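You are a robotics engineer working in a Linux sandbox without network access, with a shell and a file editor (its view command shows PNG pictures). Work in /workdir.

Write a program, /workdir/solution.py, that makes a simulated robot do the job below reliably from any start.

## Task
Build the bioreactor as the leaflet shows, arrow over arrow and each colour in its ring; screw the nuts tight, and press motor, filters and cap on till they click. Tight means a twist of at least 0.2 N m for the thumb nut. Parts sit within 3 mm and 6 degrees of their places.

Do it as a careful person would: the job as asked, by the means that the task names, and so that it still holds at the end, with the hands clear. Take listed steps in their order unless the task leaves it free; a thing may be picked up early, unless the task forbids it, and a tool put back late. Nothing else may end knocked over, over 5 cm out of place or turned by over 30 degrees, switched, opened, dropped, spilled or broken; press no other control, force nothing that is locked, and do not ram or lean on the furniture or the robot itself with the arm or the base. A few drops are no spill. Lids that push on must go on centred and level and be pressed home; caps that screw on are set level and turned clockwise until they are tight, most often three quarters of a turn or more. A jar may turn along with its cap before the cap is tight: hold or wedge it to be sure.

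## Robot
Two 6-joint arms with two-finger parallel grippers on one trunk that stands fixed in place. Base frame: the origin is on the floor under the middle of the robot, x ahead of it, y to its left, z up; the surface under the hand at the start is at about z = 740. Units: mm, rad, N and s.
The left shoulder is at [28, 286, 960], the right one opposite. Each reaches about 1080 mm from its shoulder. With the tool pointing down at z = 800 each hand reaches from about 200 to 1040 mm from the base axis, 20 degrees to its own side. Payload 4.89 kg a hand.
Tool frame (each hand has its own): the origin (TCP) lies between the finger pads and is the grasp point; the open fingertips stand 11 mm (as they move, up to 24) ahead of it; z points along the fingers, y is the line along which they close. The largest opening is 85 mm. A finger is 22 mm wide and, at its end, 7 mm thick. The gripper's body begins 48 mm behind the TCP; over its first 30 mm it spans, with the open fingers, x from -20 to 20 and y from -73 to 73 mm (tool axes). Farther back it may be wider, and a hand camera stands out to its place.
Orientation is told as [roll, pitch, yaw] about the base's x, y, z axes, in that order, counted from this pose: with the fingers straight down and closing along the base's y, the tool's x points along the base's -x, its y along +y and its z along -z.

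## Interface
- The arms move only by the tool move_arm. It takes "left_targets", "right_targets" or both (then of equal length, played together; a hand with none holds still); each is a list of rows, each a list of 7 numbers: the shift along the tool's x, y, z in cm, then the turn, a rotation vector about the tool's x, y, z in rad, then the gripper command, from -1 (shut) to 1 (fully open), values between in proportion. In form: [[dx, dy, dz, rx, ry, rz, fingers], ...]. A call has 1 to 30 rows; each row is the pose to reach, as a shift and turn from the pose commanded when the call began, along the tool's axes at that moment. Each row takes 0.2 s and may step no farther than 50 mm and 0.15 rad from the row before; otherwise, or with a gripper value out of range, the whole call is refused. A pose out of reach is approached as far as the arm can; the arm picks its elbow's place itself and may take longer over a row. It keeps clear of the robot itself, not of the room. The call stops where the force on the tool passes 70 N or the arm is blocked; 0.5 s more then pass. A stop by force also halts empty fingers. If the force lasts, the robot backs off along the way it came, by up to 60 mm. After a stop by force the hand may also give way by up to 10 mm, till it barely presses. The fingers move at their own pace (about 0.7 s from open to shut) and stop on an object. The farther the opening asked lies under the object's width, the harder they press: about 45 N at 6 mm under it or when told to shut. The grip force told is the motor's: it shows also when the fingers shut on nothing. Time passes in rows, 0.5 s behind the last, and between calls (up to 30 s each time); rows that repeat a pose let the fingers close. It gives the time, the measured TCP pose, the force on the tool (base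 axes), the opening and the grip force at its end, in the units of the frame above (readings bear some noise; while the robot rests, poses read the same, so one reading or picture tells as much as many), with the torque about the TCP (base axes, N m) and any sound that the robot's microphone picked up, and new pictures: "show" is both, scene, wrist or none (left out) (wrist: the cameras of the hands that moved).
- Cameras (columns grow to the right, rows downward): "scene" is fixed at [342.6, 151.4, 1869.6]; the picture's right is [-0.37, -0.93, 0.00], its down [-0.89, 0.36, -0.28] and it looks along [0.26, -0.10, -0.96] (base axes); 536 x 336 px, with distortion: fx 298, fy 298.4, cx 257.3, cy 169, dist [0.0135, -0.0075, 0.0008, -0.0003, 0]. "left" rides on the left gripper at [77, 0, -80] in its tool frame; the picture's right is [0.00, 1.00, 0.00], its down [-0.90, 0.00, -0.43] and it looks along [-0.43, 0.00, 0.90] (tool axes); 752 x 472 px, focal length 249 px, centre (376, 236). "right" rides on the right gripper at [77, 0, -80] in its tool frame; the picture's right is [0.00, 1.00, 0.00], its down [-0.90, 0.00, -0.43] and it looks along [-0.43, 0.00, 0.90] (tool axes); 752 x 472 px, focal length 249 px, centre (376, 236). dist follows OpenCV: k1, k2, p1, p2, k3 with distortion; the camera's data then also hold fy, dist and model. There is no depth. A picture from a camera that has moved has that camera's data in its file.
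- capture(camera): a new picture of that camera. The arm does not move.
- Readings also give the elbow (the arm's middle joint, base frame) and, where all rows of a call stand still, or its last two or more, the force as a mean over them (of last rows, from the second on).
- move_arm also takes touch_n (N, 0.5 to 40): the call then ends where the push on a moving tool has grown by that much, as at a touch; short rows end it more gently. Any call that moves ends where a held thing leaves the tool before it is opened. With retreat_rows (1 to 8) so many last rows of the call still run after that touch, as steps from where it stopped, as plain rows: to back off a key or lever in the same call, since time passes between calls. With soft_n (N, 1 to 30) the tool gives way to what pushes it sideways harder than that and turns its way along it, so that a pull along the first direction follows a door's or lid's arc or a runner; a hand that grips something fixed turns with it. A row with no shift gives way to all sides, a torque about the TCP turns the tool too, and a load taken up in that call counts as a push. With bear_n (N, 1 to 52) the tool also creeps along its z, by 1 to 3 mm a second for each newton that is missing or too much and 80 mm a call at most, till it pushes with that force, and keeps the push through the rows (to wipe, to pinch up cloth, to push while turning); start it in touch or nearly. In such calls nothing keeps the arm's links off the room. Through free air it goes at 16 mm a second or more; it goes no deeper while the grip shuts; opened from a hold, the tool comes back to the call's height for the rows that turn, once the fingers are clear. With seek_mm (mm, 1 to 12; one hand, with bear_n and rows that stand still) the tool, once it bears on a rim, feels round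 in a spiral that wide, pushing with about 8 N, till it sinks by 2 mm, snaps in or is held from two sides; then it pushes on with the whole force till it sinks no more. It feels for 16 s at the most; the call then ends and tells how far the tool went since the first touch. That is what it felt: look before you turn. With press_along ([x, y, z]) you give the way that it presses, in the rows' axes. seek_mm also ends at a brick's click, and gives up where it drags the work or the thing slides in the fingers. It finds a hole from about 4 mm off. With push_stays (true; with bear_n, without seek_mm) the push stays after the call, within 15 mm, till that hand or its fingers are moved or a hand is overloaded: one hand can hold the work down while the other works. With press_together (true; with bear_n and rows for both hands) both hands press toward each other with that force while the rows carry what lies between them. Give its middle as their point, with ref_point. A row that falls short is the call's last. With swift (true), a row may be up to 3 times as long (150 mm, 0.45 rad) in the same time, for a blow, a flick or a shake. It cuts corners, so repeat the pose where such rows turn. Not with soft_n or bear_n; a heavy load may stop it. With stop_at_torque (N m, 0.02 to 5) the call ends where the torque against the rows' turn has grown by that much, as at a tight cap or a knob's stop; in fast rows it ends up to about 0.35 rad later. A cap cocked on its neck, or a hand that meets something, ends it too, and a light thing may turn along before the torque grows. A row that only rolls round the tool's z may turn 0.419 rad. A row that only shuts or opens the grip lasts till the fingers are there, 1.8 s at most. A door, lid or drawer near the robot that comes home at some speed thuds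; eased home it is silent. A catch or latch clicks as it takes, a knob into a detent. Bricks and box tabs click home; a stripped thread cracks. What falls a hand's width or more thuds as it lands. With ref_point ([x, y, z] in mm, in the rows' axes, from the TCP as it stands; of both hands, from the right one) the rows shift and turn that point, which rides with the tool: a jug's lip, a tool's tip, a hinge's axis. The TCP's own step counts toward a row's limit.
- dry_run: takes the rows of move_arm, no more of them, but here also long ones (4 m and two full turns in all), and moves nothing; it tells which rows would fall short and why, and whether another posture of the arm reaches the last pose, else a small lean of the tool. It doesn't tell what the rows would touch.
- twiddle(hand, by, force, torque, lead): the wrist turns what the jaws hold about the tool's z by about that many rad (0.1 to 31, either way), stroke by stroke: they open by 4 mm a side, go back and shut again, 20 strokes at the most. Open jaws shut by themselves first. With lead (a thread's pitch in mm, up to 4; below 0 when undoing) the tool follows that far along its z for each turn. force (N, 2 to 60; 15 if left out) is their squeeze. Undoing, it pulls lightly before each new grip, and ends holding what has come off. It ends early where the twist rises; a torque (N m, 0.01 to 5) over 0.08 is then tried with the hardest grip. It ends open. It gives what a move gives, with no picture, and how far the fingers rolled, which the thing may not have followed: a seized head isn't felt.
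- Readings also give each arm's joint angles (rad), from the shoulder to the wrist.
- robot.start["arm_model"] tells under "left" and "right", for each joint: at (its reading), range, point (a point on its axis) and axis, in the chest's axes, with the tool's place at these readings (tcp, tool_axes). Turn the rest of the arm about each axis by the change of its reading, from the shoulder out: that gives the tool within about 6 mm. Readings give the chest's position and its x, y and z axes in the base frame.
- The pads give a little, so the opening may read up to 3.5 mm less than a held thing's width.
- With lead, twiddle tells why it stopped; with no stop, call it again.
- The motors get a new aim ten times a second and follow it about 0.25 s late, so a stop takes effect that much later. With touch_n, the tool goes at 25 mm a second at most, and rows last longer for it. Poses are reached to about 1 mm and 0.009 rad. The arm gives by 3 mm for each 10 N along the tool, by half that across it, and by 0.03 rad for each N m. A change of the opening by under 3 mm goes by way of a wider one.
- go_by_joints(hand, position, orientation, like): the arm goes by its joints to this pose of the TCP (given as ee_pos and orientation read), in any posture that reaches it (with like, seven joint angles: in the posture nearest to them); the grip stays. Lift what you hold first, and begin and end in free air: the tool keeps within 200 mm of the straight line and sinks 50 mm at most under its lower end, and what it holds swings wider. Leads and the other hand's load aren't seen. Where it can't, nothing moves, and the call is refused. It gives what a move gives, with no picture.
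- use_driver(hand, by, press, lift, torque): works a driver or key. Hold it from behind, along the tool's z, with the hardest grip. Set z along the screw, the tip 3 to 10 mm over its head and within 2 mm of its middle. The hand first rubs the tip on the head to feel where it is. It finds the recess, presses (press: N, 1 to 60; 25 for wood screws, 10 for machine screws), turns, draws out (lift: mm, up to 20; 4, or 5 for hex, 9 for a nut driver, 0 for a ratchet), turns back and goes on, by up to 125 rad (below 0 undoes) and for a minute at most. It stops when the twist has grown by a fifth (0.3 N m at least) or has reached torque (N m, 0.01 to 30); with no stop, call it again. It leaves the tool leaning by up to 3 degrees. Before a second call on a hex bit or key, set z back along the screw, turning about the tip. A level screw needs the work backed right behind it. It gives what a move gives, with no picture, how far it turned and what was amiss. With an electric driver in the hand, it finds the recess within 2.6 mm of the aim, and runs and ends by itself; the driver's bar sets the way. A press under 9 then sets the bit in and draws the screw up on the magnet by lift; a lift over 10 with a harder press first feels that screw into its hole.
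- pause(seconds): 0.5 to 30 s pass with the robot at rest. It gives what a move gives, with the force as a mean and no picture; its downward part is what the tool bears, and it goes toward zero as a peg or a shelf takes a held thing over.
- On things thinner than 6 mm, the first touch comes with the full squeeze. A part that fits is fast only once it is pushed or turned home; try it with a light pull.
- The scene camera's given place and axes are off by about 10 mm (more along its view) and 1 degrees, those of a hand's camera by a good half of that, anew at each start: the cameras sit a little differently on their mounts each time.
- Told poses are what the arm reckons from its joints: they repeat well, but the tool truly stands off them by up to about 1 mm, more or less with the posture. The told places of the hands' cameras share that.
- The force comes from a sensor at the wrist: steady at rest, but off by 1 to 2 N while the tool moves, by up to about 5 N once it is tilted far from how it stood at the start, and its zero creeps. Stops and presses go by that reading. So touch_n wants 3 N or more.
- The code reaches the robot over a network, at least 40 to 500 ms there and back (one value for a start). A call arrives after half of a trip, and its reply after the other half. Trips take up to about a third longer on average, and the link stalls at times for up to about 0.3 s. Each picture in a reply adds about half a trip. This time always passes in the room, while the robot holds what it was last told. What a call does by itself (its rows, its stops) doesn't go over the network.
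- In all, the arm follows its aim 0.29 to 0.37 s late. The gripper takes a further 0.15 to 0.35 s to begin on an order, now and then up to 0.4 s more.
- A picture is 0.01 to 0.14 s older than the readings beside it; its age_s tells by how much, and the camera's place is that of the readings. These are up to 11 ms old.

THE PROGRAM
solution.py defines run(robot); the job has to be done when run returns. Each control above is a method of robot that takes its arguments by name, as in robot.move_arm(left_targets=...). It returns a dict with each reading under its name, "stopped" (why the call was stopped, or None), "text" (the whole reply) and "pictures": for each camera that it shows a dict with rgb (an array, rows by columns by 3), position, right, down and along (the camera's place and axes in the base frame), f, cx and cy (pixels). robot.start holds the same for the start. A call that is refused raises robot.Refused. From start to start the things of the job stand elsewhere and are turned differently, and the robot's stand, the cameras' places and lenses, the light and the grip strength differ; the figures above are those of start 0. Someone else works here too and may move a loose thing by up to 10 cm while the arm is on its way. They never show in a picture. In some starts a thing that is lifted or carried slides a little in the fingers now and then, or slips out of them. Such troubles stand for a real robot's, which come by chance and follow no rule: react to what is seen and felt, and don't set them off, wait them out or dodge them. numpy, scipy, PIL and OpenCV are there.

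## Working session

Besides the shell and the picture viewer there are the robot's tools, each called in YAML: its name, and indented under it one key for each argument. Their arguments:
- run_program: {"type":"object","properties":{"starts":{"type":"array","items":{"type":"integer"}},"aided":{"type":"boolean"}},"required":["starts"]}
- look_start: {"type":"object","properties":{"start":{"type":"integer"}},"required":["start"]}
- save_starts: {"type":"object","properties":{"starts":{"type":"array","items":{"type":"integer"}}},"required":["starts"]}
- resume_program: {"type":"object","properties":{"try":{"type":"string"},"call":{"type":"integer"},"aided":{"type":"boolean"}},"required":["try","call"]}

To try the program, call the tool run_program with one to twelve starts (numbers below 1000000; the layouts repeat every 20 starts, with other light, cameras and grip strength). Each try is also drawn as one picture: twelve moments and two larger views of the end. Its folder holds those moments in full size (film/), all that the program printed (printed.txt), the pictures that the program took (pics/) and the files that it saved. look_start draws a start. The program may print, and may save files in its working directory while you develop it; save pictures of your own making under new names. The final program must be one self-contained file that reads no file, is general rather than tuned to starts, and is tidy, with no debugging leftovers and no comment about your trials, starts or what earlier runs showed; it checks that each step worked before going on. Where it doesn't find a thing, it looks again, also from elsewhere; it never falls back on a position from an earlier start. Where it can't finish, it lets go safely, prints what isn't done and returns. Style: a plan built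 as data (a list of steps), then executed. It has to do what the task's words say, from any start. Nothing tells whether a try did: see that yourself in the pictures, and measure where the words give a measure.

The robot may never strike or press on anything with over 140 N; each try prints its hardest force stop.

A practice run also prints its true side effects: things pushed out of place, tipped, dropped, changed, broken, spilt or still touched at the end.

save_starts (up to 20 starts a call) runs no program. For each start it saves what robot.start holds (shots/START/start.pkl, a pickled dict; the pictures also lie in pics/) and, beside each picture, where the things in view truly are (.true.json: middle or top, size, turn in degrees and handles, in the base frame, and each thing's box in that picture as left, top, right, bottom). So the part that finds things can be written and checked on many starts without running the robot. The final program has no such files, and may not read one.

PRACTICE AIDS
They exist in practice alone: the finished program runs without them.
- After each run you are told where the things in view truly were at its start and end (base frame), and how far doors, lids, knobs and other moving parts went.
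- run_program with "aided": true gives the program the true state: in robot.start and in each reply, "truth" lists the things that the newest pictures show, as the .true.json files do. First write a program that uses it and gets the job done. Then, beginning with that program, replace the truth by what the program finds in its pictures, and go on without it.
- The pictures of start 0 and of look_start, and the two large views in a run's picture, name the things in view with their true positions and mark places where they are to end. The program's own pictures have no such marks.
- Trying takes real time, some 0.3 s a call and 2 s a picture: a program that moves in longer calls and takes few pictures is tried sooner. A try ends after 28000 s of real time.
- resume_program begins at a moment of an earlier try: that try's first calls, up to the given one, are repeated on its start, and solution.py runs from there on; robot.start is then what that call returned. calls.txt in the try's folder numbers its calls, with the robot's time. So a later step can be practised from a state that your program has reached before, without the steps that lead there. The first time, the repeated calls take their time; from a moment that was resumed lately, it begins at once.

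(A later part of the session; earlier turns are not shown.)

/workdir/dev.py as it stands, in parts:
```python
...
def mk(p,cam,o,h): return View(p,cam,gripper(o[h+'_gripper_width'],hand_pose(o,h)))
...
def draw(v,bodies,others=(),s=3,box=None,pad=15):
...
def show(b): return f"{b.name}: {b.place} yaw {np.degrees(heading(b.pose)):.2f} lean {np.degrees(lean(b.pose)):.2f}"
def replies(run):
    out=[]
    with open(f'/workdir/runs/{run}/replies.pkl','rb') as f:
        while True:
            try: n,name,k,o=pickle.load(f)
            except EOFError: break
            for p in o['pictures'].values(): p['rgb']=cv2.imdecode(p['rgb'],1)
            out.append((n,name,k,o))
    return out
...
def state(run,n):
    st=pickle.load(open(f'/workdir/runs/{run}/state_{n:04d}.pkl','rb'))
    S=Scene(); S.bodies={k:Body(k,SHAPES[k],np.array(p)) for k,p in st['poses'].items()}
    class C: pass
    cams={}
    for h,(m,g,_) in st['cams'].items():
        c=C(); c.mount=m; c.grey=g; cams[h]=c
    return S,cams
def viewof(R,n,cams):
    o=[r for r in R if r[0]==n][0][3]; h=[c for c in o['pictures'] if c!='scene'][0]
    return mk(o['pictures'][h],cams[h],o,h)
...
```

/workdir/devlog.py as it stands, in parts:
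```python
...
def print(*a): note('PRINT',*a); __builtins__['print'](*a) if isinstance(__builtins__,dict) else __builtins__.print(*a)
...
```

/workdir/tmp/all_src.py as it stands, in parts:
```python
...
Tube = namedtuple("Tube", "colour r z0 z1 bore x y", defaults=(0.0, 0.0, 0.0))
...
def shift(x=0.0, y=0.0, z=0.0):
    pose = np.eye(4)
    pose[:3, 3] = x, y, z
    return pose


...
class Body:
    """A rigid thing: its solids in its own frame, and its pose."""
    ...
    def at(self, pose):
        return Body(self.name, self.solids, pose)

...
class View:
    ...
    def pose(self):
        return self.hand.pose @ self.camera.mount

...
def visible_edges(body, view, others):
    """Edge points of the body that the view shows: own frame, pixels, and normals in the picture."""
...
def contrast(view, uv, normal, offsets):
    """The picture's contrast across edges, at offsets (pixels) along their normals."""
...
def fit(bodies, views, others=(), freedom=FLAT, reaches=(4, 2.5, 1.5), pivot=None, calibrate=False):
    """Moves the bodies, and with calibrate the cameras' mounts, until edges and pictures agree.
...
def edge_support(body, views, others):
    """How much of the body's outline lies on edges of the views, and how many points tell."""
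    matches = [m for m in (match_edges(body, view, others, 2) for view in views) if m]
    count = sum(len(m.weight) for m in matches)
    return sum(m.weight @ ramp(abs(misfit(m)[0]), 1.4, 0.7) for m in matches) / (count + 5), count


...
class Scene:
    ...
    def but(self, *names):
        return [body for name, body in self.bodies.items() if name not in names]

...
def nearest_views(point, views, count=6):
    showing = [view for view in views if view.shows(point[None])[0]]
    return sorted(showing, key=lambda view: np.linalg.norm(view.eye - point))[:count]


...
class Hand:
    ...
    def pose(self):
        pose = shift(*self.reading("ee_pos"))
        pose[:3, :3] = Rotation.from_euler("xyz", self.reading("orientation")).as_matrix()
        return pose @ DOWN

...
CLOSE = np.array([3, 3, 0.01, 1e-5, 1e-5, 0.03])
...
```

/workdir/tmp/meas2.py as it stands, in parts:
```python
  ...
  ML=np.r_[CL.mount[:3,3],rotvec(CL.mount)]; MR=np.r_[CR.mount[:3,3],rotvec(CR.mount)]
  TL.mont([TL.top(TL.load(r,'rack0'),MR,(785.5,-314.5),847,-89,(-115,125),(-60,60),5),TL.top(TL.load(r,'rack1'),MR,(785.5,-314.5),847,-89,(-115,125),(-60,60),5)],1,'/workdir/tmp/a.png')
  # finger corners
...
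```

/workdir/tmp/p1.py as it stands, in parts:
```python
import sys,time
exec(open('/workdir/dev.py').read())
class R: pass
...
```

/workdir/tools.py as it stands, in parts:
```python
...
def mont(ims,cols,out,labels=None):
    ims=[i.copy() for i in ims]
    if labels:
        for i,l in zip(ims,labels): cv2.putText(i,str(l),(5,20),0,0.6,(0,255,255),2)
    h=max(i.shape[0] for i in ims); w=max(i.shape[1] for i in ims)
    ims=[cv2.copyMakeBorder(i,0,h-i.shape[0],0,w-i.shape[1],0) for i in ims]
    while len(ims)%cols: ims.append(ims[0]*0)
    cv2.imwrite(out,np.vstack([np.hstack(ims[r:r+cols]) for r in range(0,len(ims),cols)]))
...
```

run_program:
  starts: [0,3,4,10]

```text
start 0: the program ran to its end; ended at 1414 s after 475 calls; force stops 0; side effects: none; picture: runs/014_start0/film.png
truly, at the start (base frame, mm): bioreactor stand middle [707.0, -42.0, 809.0], turned 12.0 degrees; base bottle middle [532.0, -232.0, 776.0], turned 20.0 degrees; antifoam bottle middle [661.0, -438.0, 776.0], turned 104.0 degrees; glucose bottle middle [696.0, -542.0, 776.0], turned 49.0 degrees; culture vessel middle [558.0, 380.0, 785.0], turned 147.0 degrees; vessel gasket middle [582.0, 165.0, 746.0], turned -102.0 degrees; head plate middle [759.0, 352.0, 753.0], turned -86.0 degrees; acidity probe middle [760.0, -240.0, 827.0], turned -89.0 degrees; oxygen probe middle [761.0, -290.0, 827.0], turned -89.0 degrees; temperature probe middle [762.0, -340.0, 827.0], turned -89.0 degrees; gas sparger middle [763.0, -390.0, 820.0], turned -89.0 degrees; sampling pipe middle [811.0, -389.0, 826.0], turned -89.0 degrees; exhaust condenser middle [810.0, -334.0, 869.0], turned -89.0 degrees; stirrer shaft middle [498.0, -301.0, 804.0], turned 167.0 degrees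; thumb nut middle [473.0, 236.0, 748.0], turned 176.0 degrees; thumb nut middle [488.0, -86.0, 748.0], turned -98.0 degrees
truly, at the end (base frame, mm): bioreactor stand middle [707.0, -41.0, 809.0], turned 12.0 degrees; base bottle middle [811.0, -70.0, 800.0], turned -58.0 degrees; antifoam bottle middle [801.0, -22.0, 800.0], turned 136.0 degrees; glucose bottle middle [791.0, 24.0, 800.0], turned 161.0 degrees; culture vessel middle [678.0, -50.0, 809.0], turned 98.0 degrees; head plate middle [679.0, -49.0, 870.0], turned 12.0 degrees; acidity probe middle [667.0, -85.0, 848.0], turned -19.0 degrees; oxygen probe middle [704.0, -78.0, 848.0], turned -88.0 degrees; temperature probe middle [716.0, -41.0, 848.0], turned -118.0 degrees; gas sparger middle [641.0, -57.0, 841.0], turned -78.0 degrees; sampling pipe middle [690.0, -13.0, 847.0], turned 42.0 degrees; exhaust condenser middle [653.0, -21.0, 890.0], turned -138.0 degrees; stirrer shaft middle [678.0, -49.0, 849.0], turned -171.0 degrees; thumb nut middle [663.0, 21.0, 873.0], turned 120.0 degrees; thumb nut middle [744.0, -78.0, 872.0], turned 140.0 degrees; thumb nut middle [629.0, -103.0, 873.0], turned -171.0 degrees
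vessel: the vessel slipped
While letting go: the vessel slipped
cap: the cap is not where it was
cap: the cap is not where it was
cap: the cap is not where it was
cap: the cap is not where it was
cap: the cap is not where it was
cap: the cap is not where it was
Not done: click cap, click air filter, click exhaust filter

start 3: the program ran to its end; ended at 972 s after 295 calls; force stops 0; side effects: none; picture: runs/014_start3/film.png
truly, at the start (base frame, mm): bioreactor stand middle [834.0, -17.0, 809.0], turned -84.0 degrees; base bottle middle [626.0, -390.0, 776.0], turned -178.0 degrees; antifoam bottle middle [728.0, -459.0, 776.0], turned -177.0 degrees; glucose bottle middle [798.0, -507.0, 776.0], turned 144.0 degrees; culture vessel middle [661.0, 302.0, 785.0], turned 1.0 degrees; vessel gasket middle [643.0, 119.0, 746.0], turned 3.0 degrees; head plate middle [833.0, 288.0, 753.0], turned -87.0 degrees; acidity probe middle [818.0, -274.0, 827.0], turned -87.0 degrees; oxygen probe middle [821.0, -324.0, 827.0], turned -87.0 degrees; temperature probe middle [823.0, -374.0, 827.0], turned -87.0 degrees; gas sparger middle [826.0, -424.0, 820.0], turned -87.0 degrees; sampling pipe middle [874.0, -421.0, 826.0], turned -87.0 degrees; exhaust condenser middle [871.0, -366.0, 869.0], turned -87.0 degrees; stirrer shaft middle [1038.0, -376.0, 804.0], turned 111.0 degrees; thumb nut middle [640.0, -117.0, 748.0], turned 176.0 degrees; thumb nut middle [683.0, -45.0, 748.0], turned -168.0 degrees
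truly, at the end (base frame, mm): bioreactor stand middle [834.0, -17.0, 809.0], turned -84.0 degrees; base bottle middle [626.0, -390.0, 776.0], turned -178.0 degrees; antifoam bottle middle [728.0, -459.0, 776.0], turned -177.0 degrees; glucose bottle middle [798.0, -507.0, 776.0], turned 144.0 degrees; culture vessel middle [828.0, 13.0, 809.0], turned -81.0 degrees; head plate middle [828.0, 12.0, 870.0], turned -84.0 degrees; acidity probe middle [818.0, -274.0, 827.0], turned -87.0 degrees; oxygen probe middle [850.0, -373.0, 856.0], turned -123.0 degrees; temperature probe middle [832.0, -26.0, 848.0], turned -34.0 degrees; gas sparger middle [826.0, -424.0, 820.0], turned -87.0 degrees; sampling pipe middle [874.0, -421.0, 826.0], turned -94.0 degrees; exhaust condenser middle [872.0, -366.0, 869.0], turned -87.0 degrees; stirrer shaft middle [828.0, 13.0, 849.0], turned 138.0 degrees; thumb nut middle [640.0, -117.0, 748.0], turned 176.0 degrees; thumb nut middle [683.0, -45.0, 748.0], turned -168.0 degrees; thumb nut middle [820.0, -191.0, 748.0], turned -61.0 degrees
head plate: the head plate does not go in
head plate: the head plate does not go in
oxygen probe: the oxygen probe does not go in
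oxygen probe: the oxygen probe does not go in
oxygen probe: no hand can bring the oxygen probe to its place
oxygen probe: no hand can bring the oxygen probe to its place
oxygen probe: no hand can bring the oxygen probe to its place
oxygen probe: no hand can bring the oxygen probe to its place
Not done: set oxygen probe, set acidity probe, set sampling pipe, set sparger, set condenser, click motor, click cap, click air filter, click exhaust filter

start 4: the program ran to its end; ended at 729 s after 193 calls; force stops 2, the hardest at 88 N; side effects: none; picture: runs/014_start4/film.png
truly, at the start (base frame, mm): bioreactor stand middle [787.0, 3.0, 809.0], turned -8.0 degrees; base bottle middle [612.0, -100.0, 776.0], turned 175.0 degrees; antifoam bottle middle [629.0, -239.0, 776.0], turned 152.0 degrees; glucose bottle middle [957.0, -350.0, 776.0], turned 140.0 degrees; culture vessel middle [580.0, 548.0, 785.0], turned -159.0 degrees; vessel gasket middle [598.0, 307.0, 746.0], turned -101.0 degrees; head plate middle [792.0, 421.0, 753.0], turned 3.0 degrees; acidity probe middle [791.0, -155.0, 827.0], turned -90.0 degrees; oxygen probe middle [791.0, -205.0, 827.0], turned -90.0 degrees; temperature probe middle [791.0, -255.0, 827.0], turned -90.0 degrees; gas sparger middle [791.0, -305.0, 820.0], turned -90.0 degrees; sampling pipe middle [839.0, -305.0, 826.0], turned -90.0 degrees; exhaust condenser middle [839.0, -250.0, 869.0], turned -90.0 degrees; stirrer shaft middle [696.0, -152.0, 765.0], turned 92.0 degrees; thumb nut middle [533.0, 43.0, 748.0], turned -106.0 degrees; thumb nut middle [618.0, 55.0, 748.0], turned -70.0 degrees
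truly, at the end (base frame, mm): bioreactor stand middle [787.0, 3.0, 809.0], turned -8.0 degrees; base bottle middle [612.0, -100.0, 776.0], turned 175.0 degrees; antifoam bottle middle [629.0, -239.0, 776.0], turned 152.0 degrees; glucose bottle middle [957.0, -350.0, 776.0], turned 140.0 degrees; culture vessel middle [774.0, 13.0, 828.0], turned 159.0 degrees; vessel gasket middle [598.0, 307.0, 746.0], turned -101.0 degrees; head plate middle [792.0, 421.0, 753.0], turned 3.0 degrees; acidity probe middle [791.0, -155.0, 827.0], turned -90.0 degrees; oxygen probe middle [791.0, -205.0, 827.0], turned -90.0 degrees; temperature probe middle [791.0, -255.0, 827.0], turned -90.0 degrees; gas sparger middle [791.0, -305.0, 820.0], turned -90.0 degrees; sampling pipe middle [839.0, -305.0, 826.0], turned -90.0 degrees; exhaust condenser middle [839.0, -250.0, 869.0], turned -90.0 degrees; stirrer shaft middle [696.0, -152.0, 765.0], turned 92.0 degrees; thumb nut middle [533.0, 43.0, 748.0], turned -106.0 degrees; thumb nut middle [618.0, 55.0, 748.0], turned -70.0 degrees
vessel: the left arm was stopped on its way: stopped in row 10 (left hand): the force on the tool passed its limit at 88 N (the readings are from after the stop); the commanded pose is now the measured one
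vessel: the left arm was stopped on its way: stopped in row 10 (left hand): the force on the tool passed its limit at 83 N (the readings are from after the stop); the commanded pose is now the measured one
vessel: the vessel slipped
vessel: the vessel is nowhere to be seen
vessel: the vessel is nowhere to be seen
vessel: the vessel is nowhere to be seen
Not done: set vessel, set gasket, set head plate, screw nut 1, screw nut 2, screw nut 3, tighten nuts, set stirrer, set temperature probe, set oxygen probe, set acidity probe, set sampling pipe, set sparger, set condenser, click motor, click cap, click air filter, click exhaust filter

start 10: the program ran to its end; ended at 1617 s after 469 calls; force stops 0; side effects: none; picture: runs/014_start10/film.png
truly, at the start (base frame, mm): bioreactor stand middle [814.0, 20.0, 809.0], turned 90.0 degrees; base bottle middle [855.0, -240.0, 776.0], turned 87.0 degrees; antifoam bottle middle [589.0, -416.0, 776.0], turned -14.0 degrees; glucose bottle middle [638.0, -555.0, 776.0], turned -42.0 degrees; culture vessel middle [632.0, 262.0, 785.0], turned -111.0 degrees; vessel gasket middle [632.0, -33.0, 746.0], turned 172.0 degrees; head plate middle [827.0, 283.0, 753.0], turned -177.0 degrees; acidity probe middle [829.0, -315.0, 827.0], turned -89.0 degrees; oxygen probe middle [830.0, -365.0, 827.0], turned -89.0 degrees; temperature probe middle [831.0, -415.0, 827.0], turned -88.0 degrees; gas sparger middle [833.0, -465.0, 820.0], turned -88.0 degrees; sampling pipe middle [881.0, -463.0, 826.0], turned -88.0 degrees; exhaust condenser middle [879.0, -408.0, 869.0], turned -88.0 degrees; stirrer shaft middle [946.0, -223.0, 804.0], turned -19.0 degrees; thumb nut middle [610.0, -218.0, 748.0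], turned -71.0 degrees; thumb nut middle [673.0, -275.0, 748.0], turned -32.0 degrees
truly, at the end (base frame, mm): bioreactor stand middle [817.0, 21.0, 809.0], turned 89.0 degrees; base bottle middle [870.0, 117.0, 800.0], turned -154.0 degrees; antifoam bottle middle [821.0, 117.0, 800.0], turned 29.0 degrees; glucose bottle middle [774.0, 118.0, 800.0], turned -3.0 degrees; culture vessel middle [818.0, -9.0, 809.0], turned -93.0 degrees; head plate middle [820.0, -8.0, 870.0], turned 89.0 degrees; acidity probe middle [829.0, -315.0, 827.0], turned -89.0 degrees; oxygen probe middle [830.0, -365.0, 827.0], turned -89.0 degrees; temperature probe middle [840.0, -412.0, 856.0], turned 138.0 degrees; gas sparger middle [833.0, -465.0, 820.0], turned -89.0 degrees; sampling pipe middle [881.0, -463.0, 826.0], turned -89.0 degrees; exhaust condenser middle [879.0, -408.0, 869.0], turned -89.0 degrees; stirrer shaft middle [820.0, -8.0, 849.0], turned -10.0 degrees; thumb nut middle [861.0, 50.0, 873.0], turned -94.0 degrees; thumb nut middle [859.0, -68.0, 873.0], turned -44.0 degrees; thumb nut middle [747.0, -7.0, 873.0], turned -148.0 degrees
temperature probe: the temperature probe does not go in
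temperature probe: the temperature probe is nowhere to be seen
temperature probe: the temperature probe is nowhere to be seen
temperature probe: the temperature probe is nowhere to be seen
```

```bash
cd /workdir; grep -E "STATE|PRINT|END" runs/014_start0/calls.log | cut -c1-120; ./lg 014_start0 "motor" | tail -n +1 | sed -n '/step motor/,$p' | head -60
```

```text
   >> STATE 13 yellow bottle cpu 23 wall 86
   >> STATE 26 green bottle cpu 25 wall 137
   >> STATE 37 blue bottle cpu 28 wall 172
   >> STATE 48 vessel cpu 31 wall 208
   >> PRINT vessel: the vessel slipped
   >> PRINT While letting go: the vessel slipped
   >> STATE 55 survey cpu 33 wall 228
   >> STATE 69 vessel cpu 39 wall 282
   >> STATE 81 gasket cpu 42 wall 377
   >> STATE 93 head plate cpu 49 wall 435
   >> STATE 119 nut 1 cpu 56 wall 557
   >> STATE 156 nut 2 cpu 61 wall 752
   >> STATE 196 nut 3 cpu 66 wall 1062
   >> STATE 235 nuts cpu 70 wall 1536
   >> STATE 292 stirrer cpu 79 wall 1999
   >> STATE 304 temperature probe cpu 81 wall 2037
   >> STATE 316 oxygen probe cpu 82 wall 2076
   >> STATE 328 acidity probe cpu 85 wall 2122
   >> STATE 339 sampling pipe cpu 86 wall 2162
   >> STATE 350 sparger cpu 89 wall 2204
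   >> STATE 362 condenser cpu 92 wall 2248
   >> STATE 373 motor cpu 94 wall 2280
   >> STATE 385 cap cpu 96 wall 2315
   >> PRINT cap: the cap is not where it was
   >> STATE 389 survey cpu 98 wall 2329
   >> STATE 402 cap cpu 100 wall 2374
   >> PRINT cap: the cap is not where it was
   >> STATE 406 survey cpu 101 wall 2390
   >> STATE 419 cap cpu 103 wall 2438
   >> PRINT cap: the cap is not where it was
   >> STATE 423 survey cpu 105 wall 2454
   >> STATE 436 cap cpu 107 wall 2507
   >> PRINT cap: the cap is not where it was
   >> STATE 440 survey cpu 109 wall 2523
   >> STATE 453 cap cpu 111 wall 2579
   >> PRINT cap: the cap is not where it was
   >> STATE 457 survey cpu 112 wall 2595
   >> STATE 470 cap cpu 114 wall 2653
   >> PRINT cap: the cap is not where it was
   >> PRINT Not done: click cap, click air filter, click exhaust filter
   >> END wall 2676
 >> step motor left 1.9 pitch 0
#374 r n=20 [-25.87,-51.86,-8.01,0,0,-0.66,1.0] -> t=1064.1 p=[441.7,-559.8,1062.2] o=[-0.002,0.003,-0.173] F=[0.8,0.5,0.0] Tz=0.02 w=84.8 g=0.1
#375 l P n=22 [-22.08,-49.58,21.23,0,0,1.39,0.01] -> t=1069.3 p=[743.9,109.0,848.4] o=[-0.001,-0.002,-1.22] F=[0.4,-0.4,0.5] Tz=0.01 w=42.9 g=0.0
 >> refit motor 0.7 [-0.34 -0.5 0. ] -1.2217
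#376 l P touch_n=5 n=12 [-0.03,-0.11,5.62,0,0,0,0.01] -> t=1072.5 p=[743.5,108.1,792.5] o=[-0.001,-0.002,-1.22] F=[0.2,-0.3,0.4] Tz=-0.01 w=42.9 g=0.1
 >> refit motor 0.57 [-0.44 -0.88 0. ] -1.2217
#377 l n=1 [0,0,0,0,0,0,-1.0] -> t=1074.2 p=[743.6,108.2,792.7] o=[-0.001,-0.002,-1.22] F=[0.1,0.2,0.4] Tz=-0.01 w=32.1 g=44.7
#378 l n=3 [0,0,-2.5,0,0,0,-1.0] -> t=1075.5 p=[742.9,108.2,817.6] o=[-0.001,-0.002,-1.22] F=[-0.2,-0.8,-1.1] Tz=-0.04 w=32.1 g=45.0
#379 l P n=16 [-12.65,-11.54,-16.35,0,0,-0.73,-1.0] -> t=1079.5 p=[677.7,-50.9,981.3] o=[0.002,0.0,-0.487] F=[-0.1,0.2,-1.2] Tz=-0.01 w=32.1 g=44.6
 >> in hand 0.65 [ 0.2 -0.1 0.1] [ 0. 0.001 -0. ] 0.64 [ 0.5 -0.2 0.2] [ 0.005 0.013 -0. ]
 >> refit head plate 0.82 [ 0.62 -0.19 -0. ] -0.001
 >> refit stirrer 0.71 [-0.24 0.52 -0. ] 0.0
#380 l P n=2 [-0.01,0.16,0.87,0,0,0,-1.0] -> t=1081.1 p=[678.6,-48.5,972.1] o=[0.002,-0.007,-0.487] F=[-0.8,0.2,-0.7] Tz=-0.01 w=32.1 g=44.7
 >> in hand 0.64 [ 0.1 -0. 0. ] [ 0. 0. -0.] 0.62 [ 0.4 -0.2 -0. ] [ 0.006 0.011 -0. ]
 >> refit head plate 0.8 [ 0.23 0.1 -0. ] -0.0005
 >> refit stirrer 0.67 [0.15 0.05 0. ] 0.0
#381 l touch_n=5 n=2 [-0.08,-0.06,0.24,0,0,0,-1.0] -> t=1082.7 p=[679.4,-50.1,969.3] o=[0.0,0.003,-0.487] F=[0.0,-0.2,-1.3] Tz=-0.03 w=32.1 g=44.5
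#382 l touch_n=5 n=2 [0.07,0.04,0.2,0,-0.01,0,-1.0] -> t=1083.8 p=[678.7,-49.1,967.7] o=[0.002,-0.006,-0.487] F=[0.1,-0.2,-0.7] Tz=-0.02 w=32.1 g=45.0
#383 l touch_n=5 n=14 [-0.03,-0.02,1.72,0,0,0,-1.0] -> t=1087.0 p=[679.0,-49.5,955.7] o=[0.002,-0.006,-0.487] F=[0.0,-1.0,-1.5] Tz=0.0 w=32.1 g=44.9 STOP=13 touch ['heard: snap']
 >> lowered [ 0.01 -0.11 0.13] [-0. -0.003 0. ]
#384 l n=1 [0,0,0,0,0,0,-0.1] -> t=1088.1 p=[678.9,-49.4,956.7] o=[0.002,-0.006,-0.487] F=[0.3,0.7,-0.2] Tz=-0.01 w=38.1 g=0.0
#385 l P n=6 [-0.03,0.01,-5.5,0,0,0,-0.1] -> t=1090.0 p=[678.7,-49.4,1011.4] o=[0.002,-0.007,-0.487] F=[0.0,-0.5,0.0] Tz=-0.05 w=38.1 g=0.0
 >> STATE 385 cap cpu 96 wall 2315
 >> step cap right 15.0 pitch 12
#387 r P n=23 [-47.22,36.95,24.55,-0.07,-0.2,-0.69,-0.41] -> t=1101.8 p=[969.5,-277.1,814.4] o=[-0.002,-0.21,0.522] F=[0.6,0.5,1.2] Tz=0.05 w=25.1 g=0.0
 >> refit cap 0.42 [-0.09 0.09 0. ] 0.5236
#388 r P touch_n=5 n=9 [0.85,-0.02,3.96,0,0,0,-0.41] -> t=1104.3 p=[969.3,-277.0,773.5] o=[-0.002,-0.21,0.522] F=[1.2,0.9,1.3] Tz=0.06 w=25.1 g=0.2
 >> refit cap 0.22 [-1.13 -0.53 -0. ] 0.5236
 >> PRINT cap: the cap is not where it was
#389 r P n=6 [-1.15,-0.01,-5.38,0,0,0,-0.41] -> t=1106.3 p=[969.4,-277.2,828.3] o=[-0.002,-0.21,0.522] F=[1.3,0.7,0.4] Tz=0.02 w=25.1 g=0.1
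 >> STATE 389 survey cpu 98 wall 2329
 >> locate cap [(0.38), (0.61)] [ 973.1 -275.4 740. ] 0
 >> STATE 402 cap cpu 100 wall 2374
 >> step cap right 15.0 pitch 12
#404 r P n=23 [-47.28,36.93,24.5,-0.08,-0.2,-0.69,-0.41] -> t=1161.5 p=[969.5,-277.1,815.2] o=[0.003,-0.21,0.52] F=[0.9,0.6,1.1] Tz=0.02 w=24.8 g=0.1
 >> refit cap 0.4 [-0.74 -0.31 -0. ] 0.5236
#405 r P touch_n=5 n=10 [0.94,-0.04,4.03,0,0,0,-0.41] -> t=1164.3 p=[968.9,-278.4,773.3] o=[0.003,-0.21,0.52] F=[0.8,0.8,1.5] Tz=0.05 w=24.8 g=0.0
 >> refit cap 0.22 [-0.83 -0.54 -0. ] 0.5236
 >> PRINT cap: the cap is not where it was
#406 r P n=6 [-1.15,0.02,-5.38,0,0,0,-0.41] -> t=1166.3 p=[968.7,-278.4,828.4] o=[0.003,-0.21,0.52] F=[1.3,0.8,0.1] Tz=0.04 w=24.8 g=0.1
 >> STATE 406 survey cpu 101 wall 2390
 >> locate cap [(0.38), (0.62)] [ 973. -275.6 740. ] 0
 >> STATE 419 cap cpu 103 wall 2438
 >> step cap right 15.0 pitch 12
#421 r P n=23 [-47.59,36.69,24.42,-0.07,-0.21,-0.69,-0.41] -> t=1222.1 p=[971.5,-278.6,815.5] o=[-0.005,-0.211,0.524] F=[1.1,0.7,1.4] Tz=0.07 w=25.1 g=0.1
 >> refit cap 0.4 [-0.6 -0.05 -0. ] 0.5236
#422 r P touch_n=5 n=10 [1.04,0.23,4.03,0,0,0,-0.41] -> t=1224.9 p=[968.9,-277.8,774.1] o=[0.004,-0.206,0.522] F=[1.0,0.7,1.4] Tz=0.04 w=25.1 g=0.0
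 >> refit cap 0.23 [-0.85 -0.17 -0. ] 0.5236
 >> PRINT cap: the cap is not where it was
#423 r P n=6 [-1.13,0.02,-5.38,0,0,0,-0.41] -> t=1226.9 p=[968.4,-277.9,828.9] o=[0.004,-0.206,0.522] F=[1.1,0.8,0.4] Tz=0.02 w=25.1 g=0.2
 >> STATE 423 survey cpu 105 wall 2454
 >> locate cap [(0.38), (0.61)] [ 972.7 -275.8 740. ] 0
 >> STATE 436 cap cpu 107 wall 2507
 >> step cap right 15.0 pitch 12
#438 r P n=23 [-47.14,37.18,24.47,-0.08,-0.2,-0.7,-0.41] -> t=1282.9 p=[969.0,-276.4,815.6] o=[-0.002,-0.21,0.525] F=[1.1,0.2,0.8] Tz=0.08 w=24.8 g=0.0
 >> refit cap 0.37 [-0.43 0.39 0. ] 0.5236
#439 r P touch_n=5 n=10 [0.93,-0.07,4.07,0,0,0,-0.41] -> t=1285.7 p=[969.2,-277.6,773.5] o=[-0.002,-0.21,0.525] F=[0.8,0.7,1.1] Tz=0.02 w=24.8 g=0.0
 >> refit cap 0.21 [-0.81 -0.37 -0. ] 0.5236
 >> PRINT cap: the cap is not where it was
#440 r P n=6 [-1.15,-0.01,-5.38,0,0,0,-0.41] -> t=1287.7 p=[969.1,-277.7,828.3] o=[-0.002,-0.21,0.525] F=[1.2,0.6,0.6] Tz=0.02 w=24.8 g=0.0
```

View /workdir/runs/014_start0/film.png

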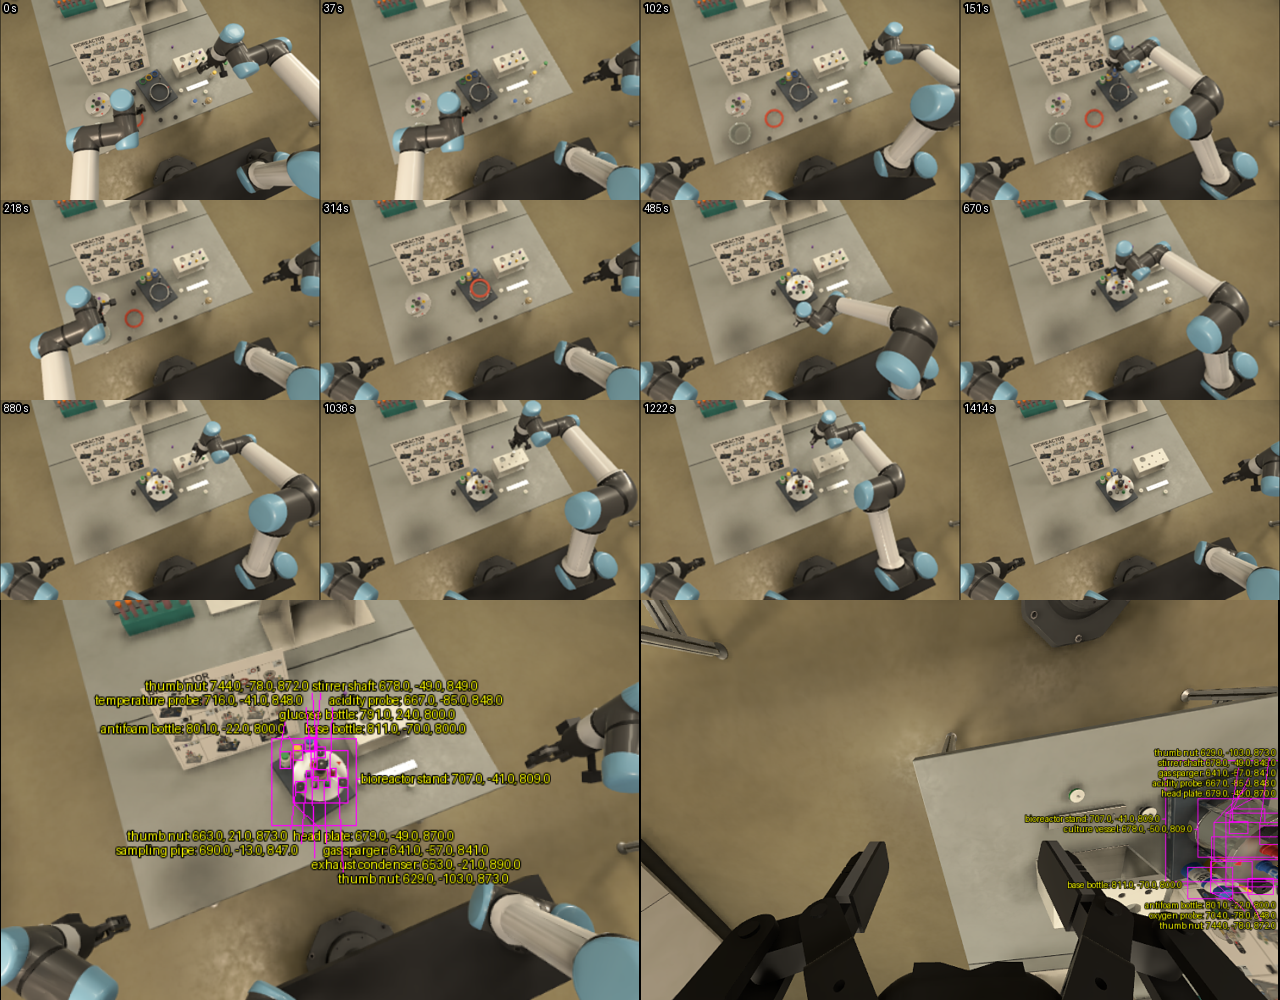

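```bash
cd /workdir && cat > tmp/v3.py <<'EOF'
import sys
exec(open('/workdir/dev.py').read())
run,sn,name=sys.argv[1],int(sys.argv[2]),sys.argv[3]
R=replies(run); S,cams=state(run,sn)
ims=[]
for n in map(int,sys.argv[4:]):
    v=viewof(R,n,cams); b=S[name].at(S[name].pose.copy())
    fit([b],[v],S.but(name),CLOSE,(5,3,2,1.5))
    print(n,show(b),edge_support(b,[v],S.but(name)))
    a=draw(v,[b],S.but(name),s=-500,pad=25)
    U=visible_edges(b,v,S.but(name))[1]; lo=np.maximum(U.min(0)-25,0).astype(int); hi=(U.max(0)+25).astype(int)
    im=v.rgb[lo[1]:hi[1],lo[0]:hi[0],::-1]; s=500/max(im.shape[:2]); im=cv2.resize((255*(im/255.)**0.7).astype(np.uint8),None,fx=s,fy=s,interpolation=cv2.INTER_CUBIC)
    ims+=[a,im]
TL.mont(ims,4 if len(ims)>4 else 2,'tmp/a.png')
EOF
python3 tmp/v3.py 014_start0 385 cap 387 388 
```

```text
387 cap: [ 973.08 -275.33  740.  ] yaw -0.00 lean 0.00 (np.float64(0.40787586652424257), 54)
388 cap: [ 972.   -275.96  740.  ] yaw -0.00 lean 0.00 (np.float64(0.22088012307499813), 69)
```

View /workdir/tmp/a.png

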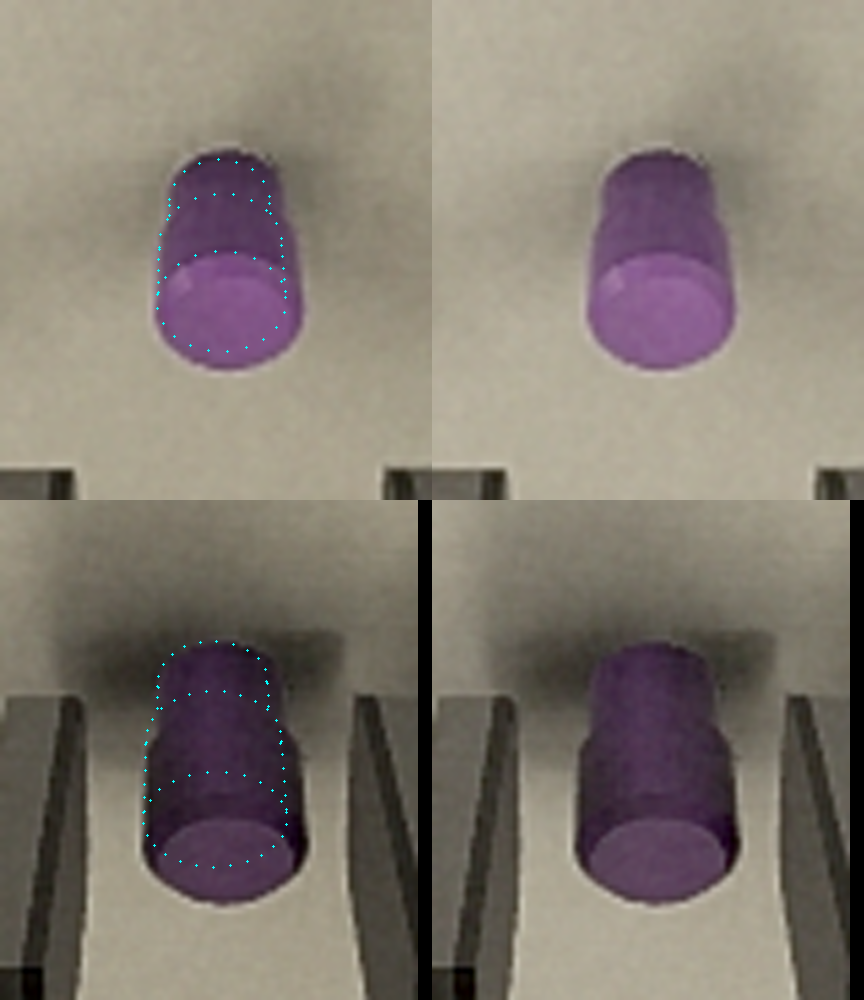

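```bash
cd /workdir && cat > tmp/sh.py <<'EOF'
"""shape fitting helpers"""
exec(open('/workdir/dev.py').read())
from scipy.optimize import minimize
def allviews(run,cams,a=0,b=10**6):
    out={}
    for n,name,k,o in replies(run):
        if a<=n<=b:
            for h,p in o['pictures'].items():
                if h!='scene' and n>0: out[n]=mk(p,cams[h],o,h)
    return out
def score(body,views,others):
    s=0;c=0
    for v in views:
        own,uv,normal=visible_edges(body,v,others)
        if len(own)>5:
            k=contrast(v,uv,normal,np.array([-0.5,0.,0.5])).mean(1)
            s+=np.sqrt(k).mean(); c+=1
    return s/max(c,1)
def shapefit(name,make,p0,pose,views,others,steps=(0.8,0.4,0.2,0.1),free=(0,1)):
    p=np.r_[p0,0,0,0].astype(float); n=len(p0)
    f=lambda p: score(Body(name,make(*p[:n]),shift(*p[n:])@pose),views,others)
    best=f(p)
    for st in steps:
        for it in range(6):
            imp=False
            for k in list(range(n))+[n+j for j in free]:
                for d in (st,-st):
                    q=p.copy(); q[k]+=d; s=f(q)
                    if s>best+1e-5: best,p,imp=s,q,True; break
            if not imp: break
    return p,best,Body(name,make(*p[:n]),shift(*p[n:])@pose)
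def sheet(b,views,others,out='tmp/a.png',size=330,cols=4):
    ims=[]
    for v in views:
        U=visible_edges(b,v,others)[1]
        if len(U)<5: continue
        ims.append(draw(v,[b],others,s=-size,pad=10))
    TL.mont(ims,cols,out)
EOF
cat > tmp/s1.py <<'EOF'
exec(open('/workdir/tmp/sh.py').read())
S,cams=state('014_start0',385); V=allviews('014_start0',cams,386,440)
b=S['cap']; near=[V[n] for n in (387,388,389,404,405,406,421,422)]+nearest_views(b.middle,[v for n,v in V.items() if 390<=n<=402],4)
make=lambda r0,z1,r1,z2,r2,z3:[Tube('purple',r0,0,z1),Tube('purple',r1,z1,z2),Tube('purple',r2,z3,z3)]
p,s,bb=shapefit('cap',make,[6.2,9,7.4,18.5,6.3,20.5],shift(0,0.5,0)@b.pose,near,S.but('cap'))
print(p,s); sheet(bb,near,S.but('cap'))
EOF
python3 tmp/s1.py
```

```text
[ 6.2 10.8  7.4 20.6  7.5 20.5 -0.8  0.   0. ] 0.49388325
```

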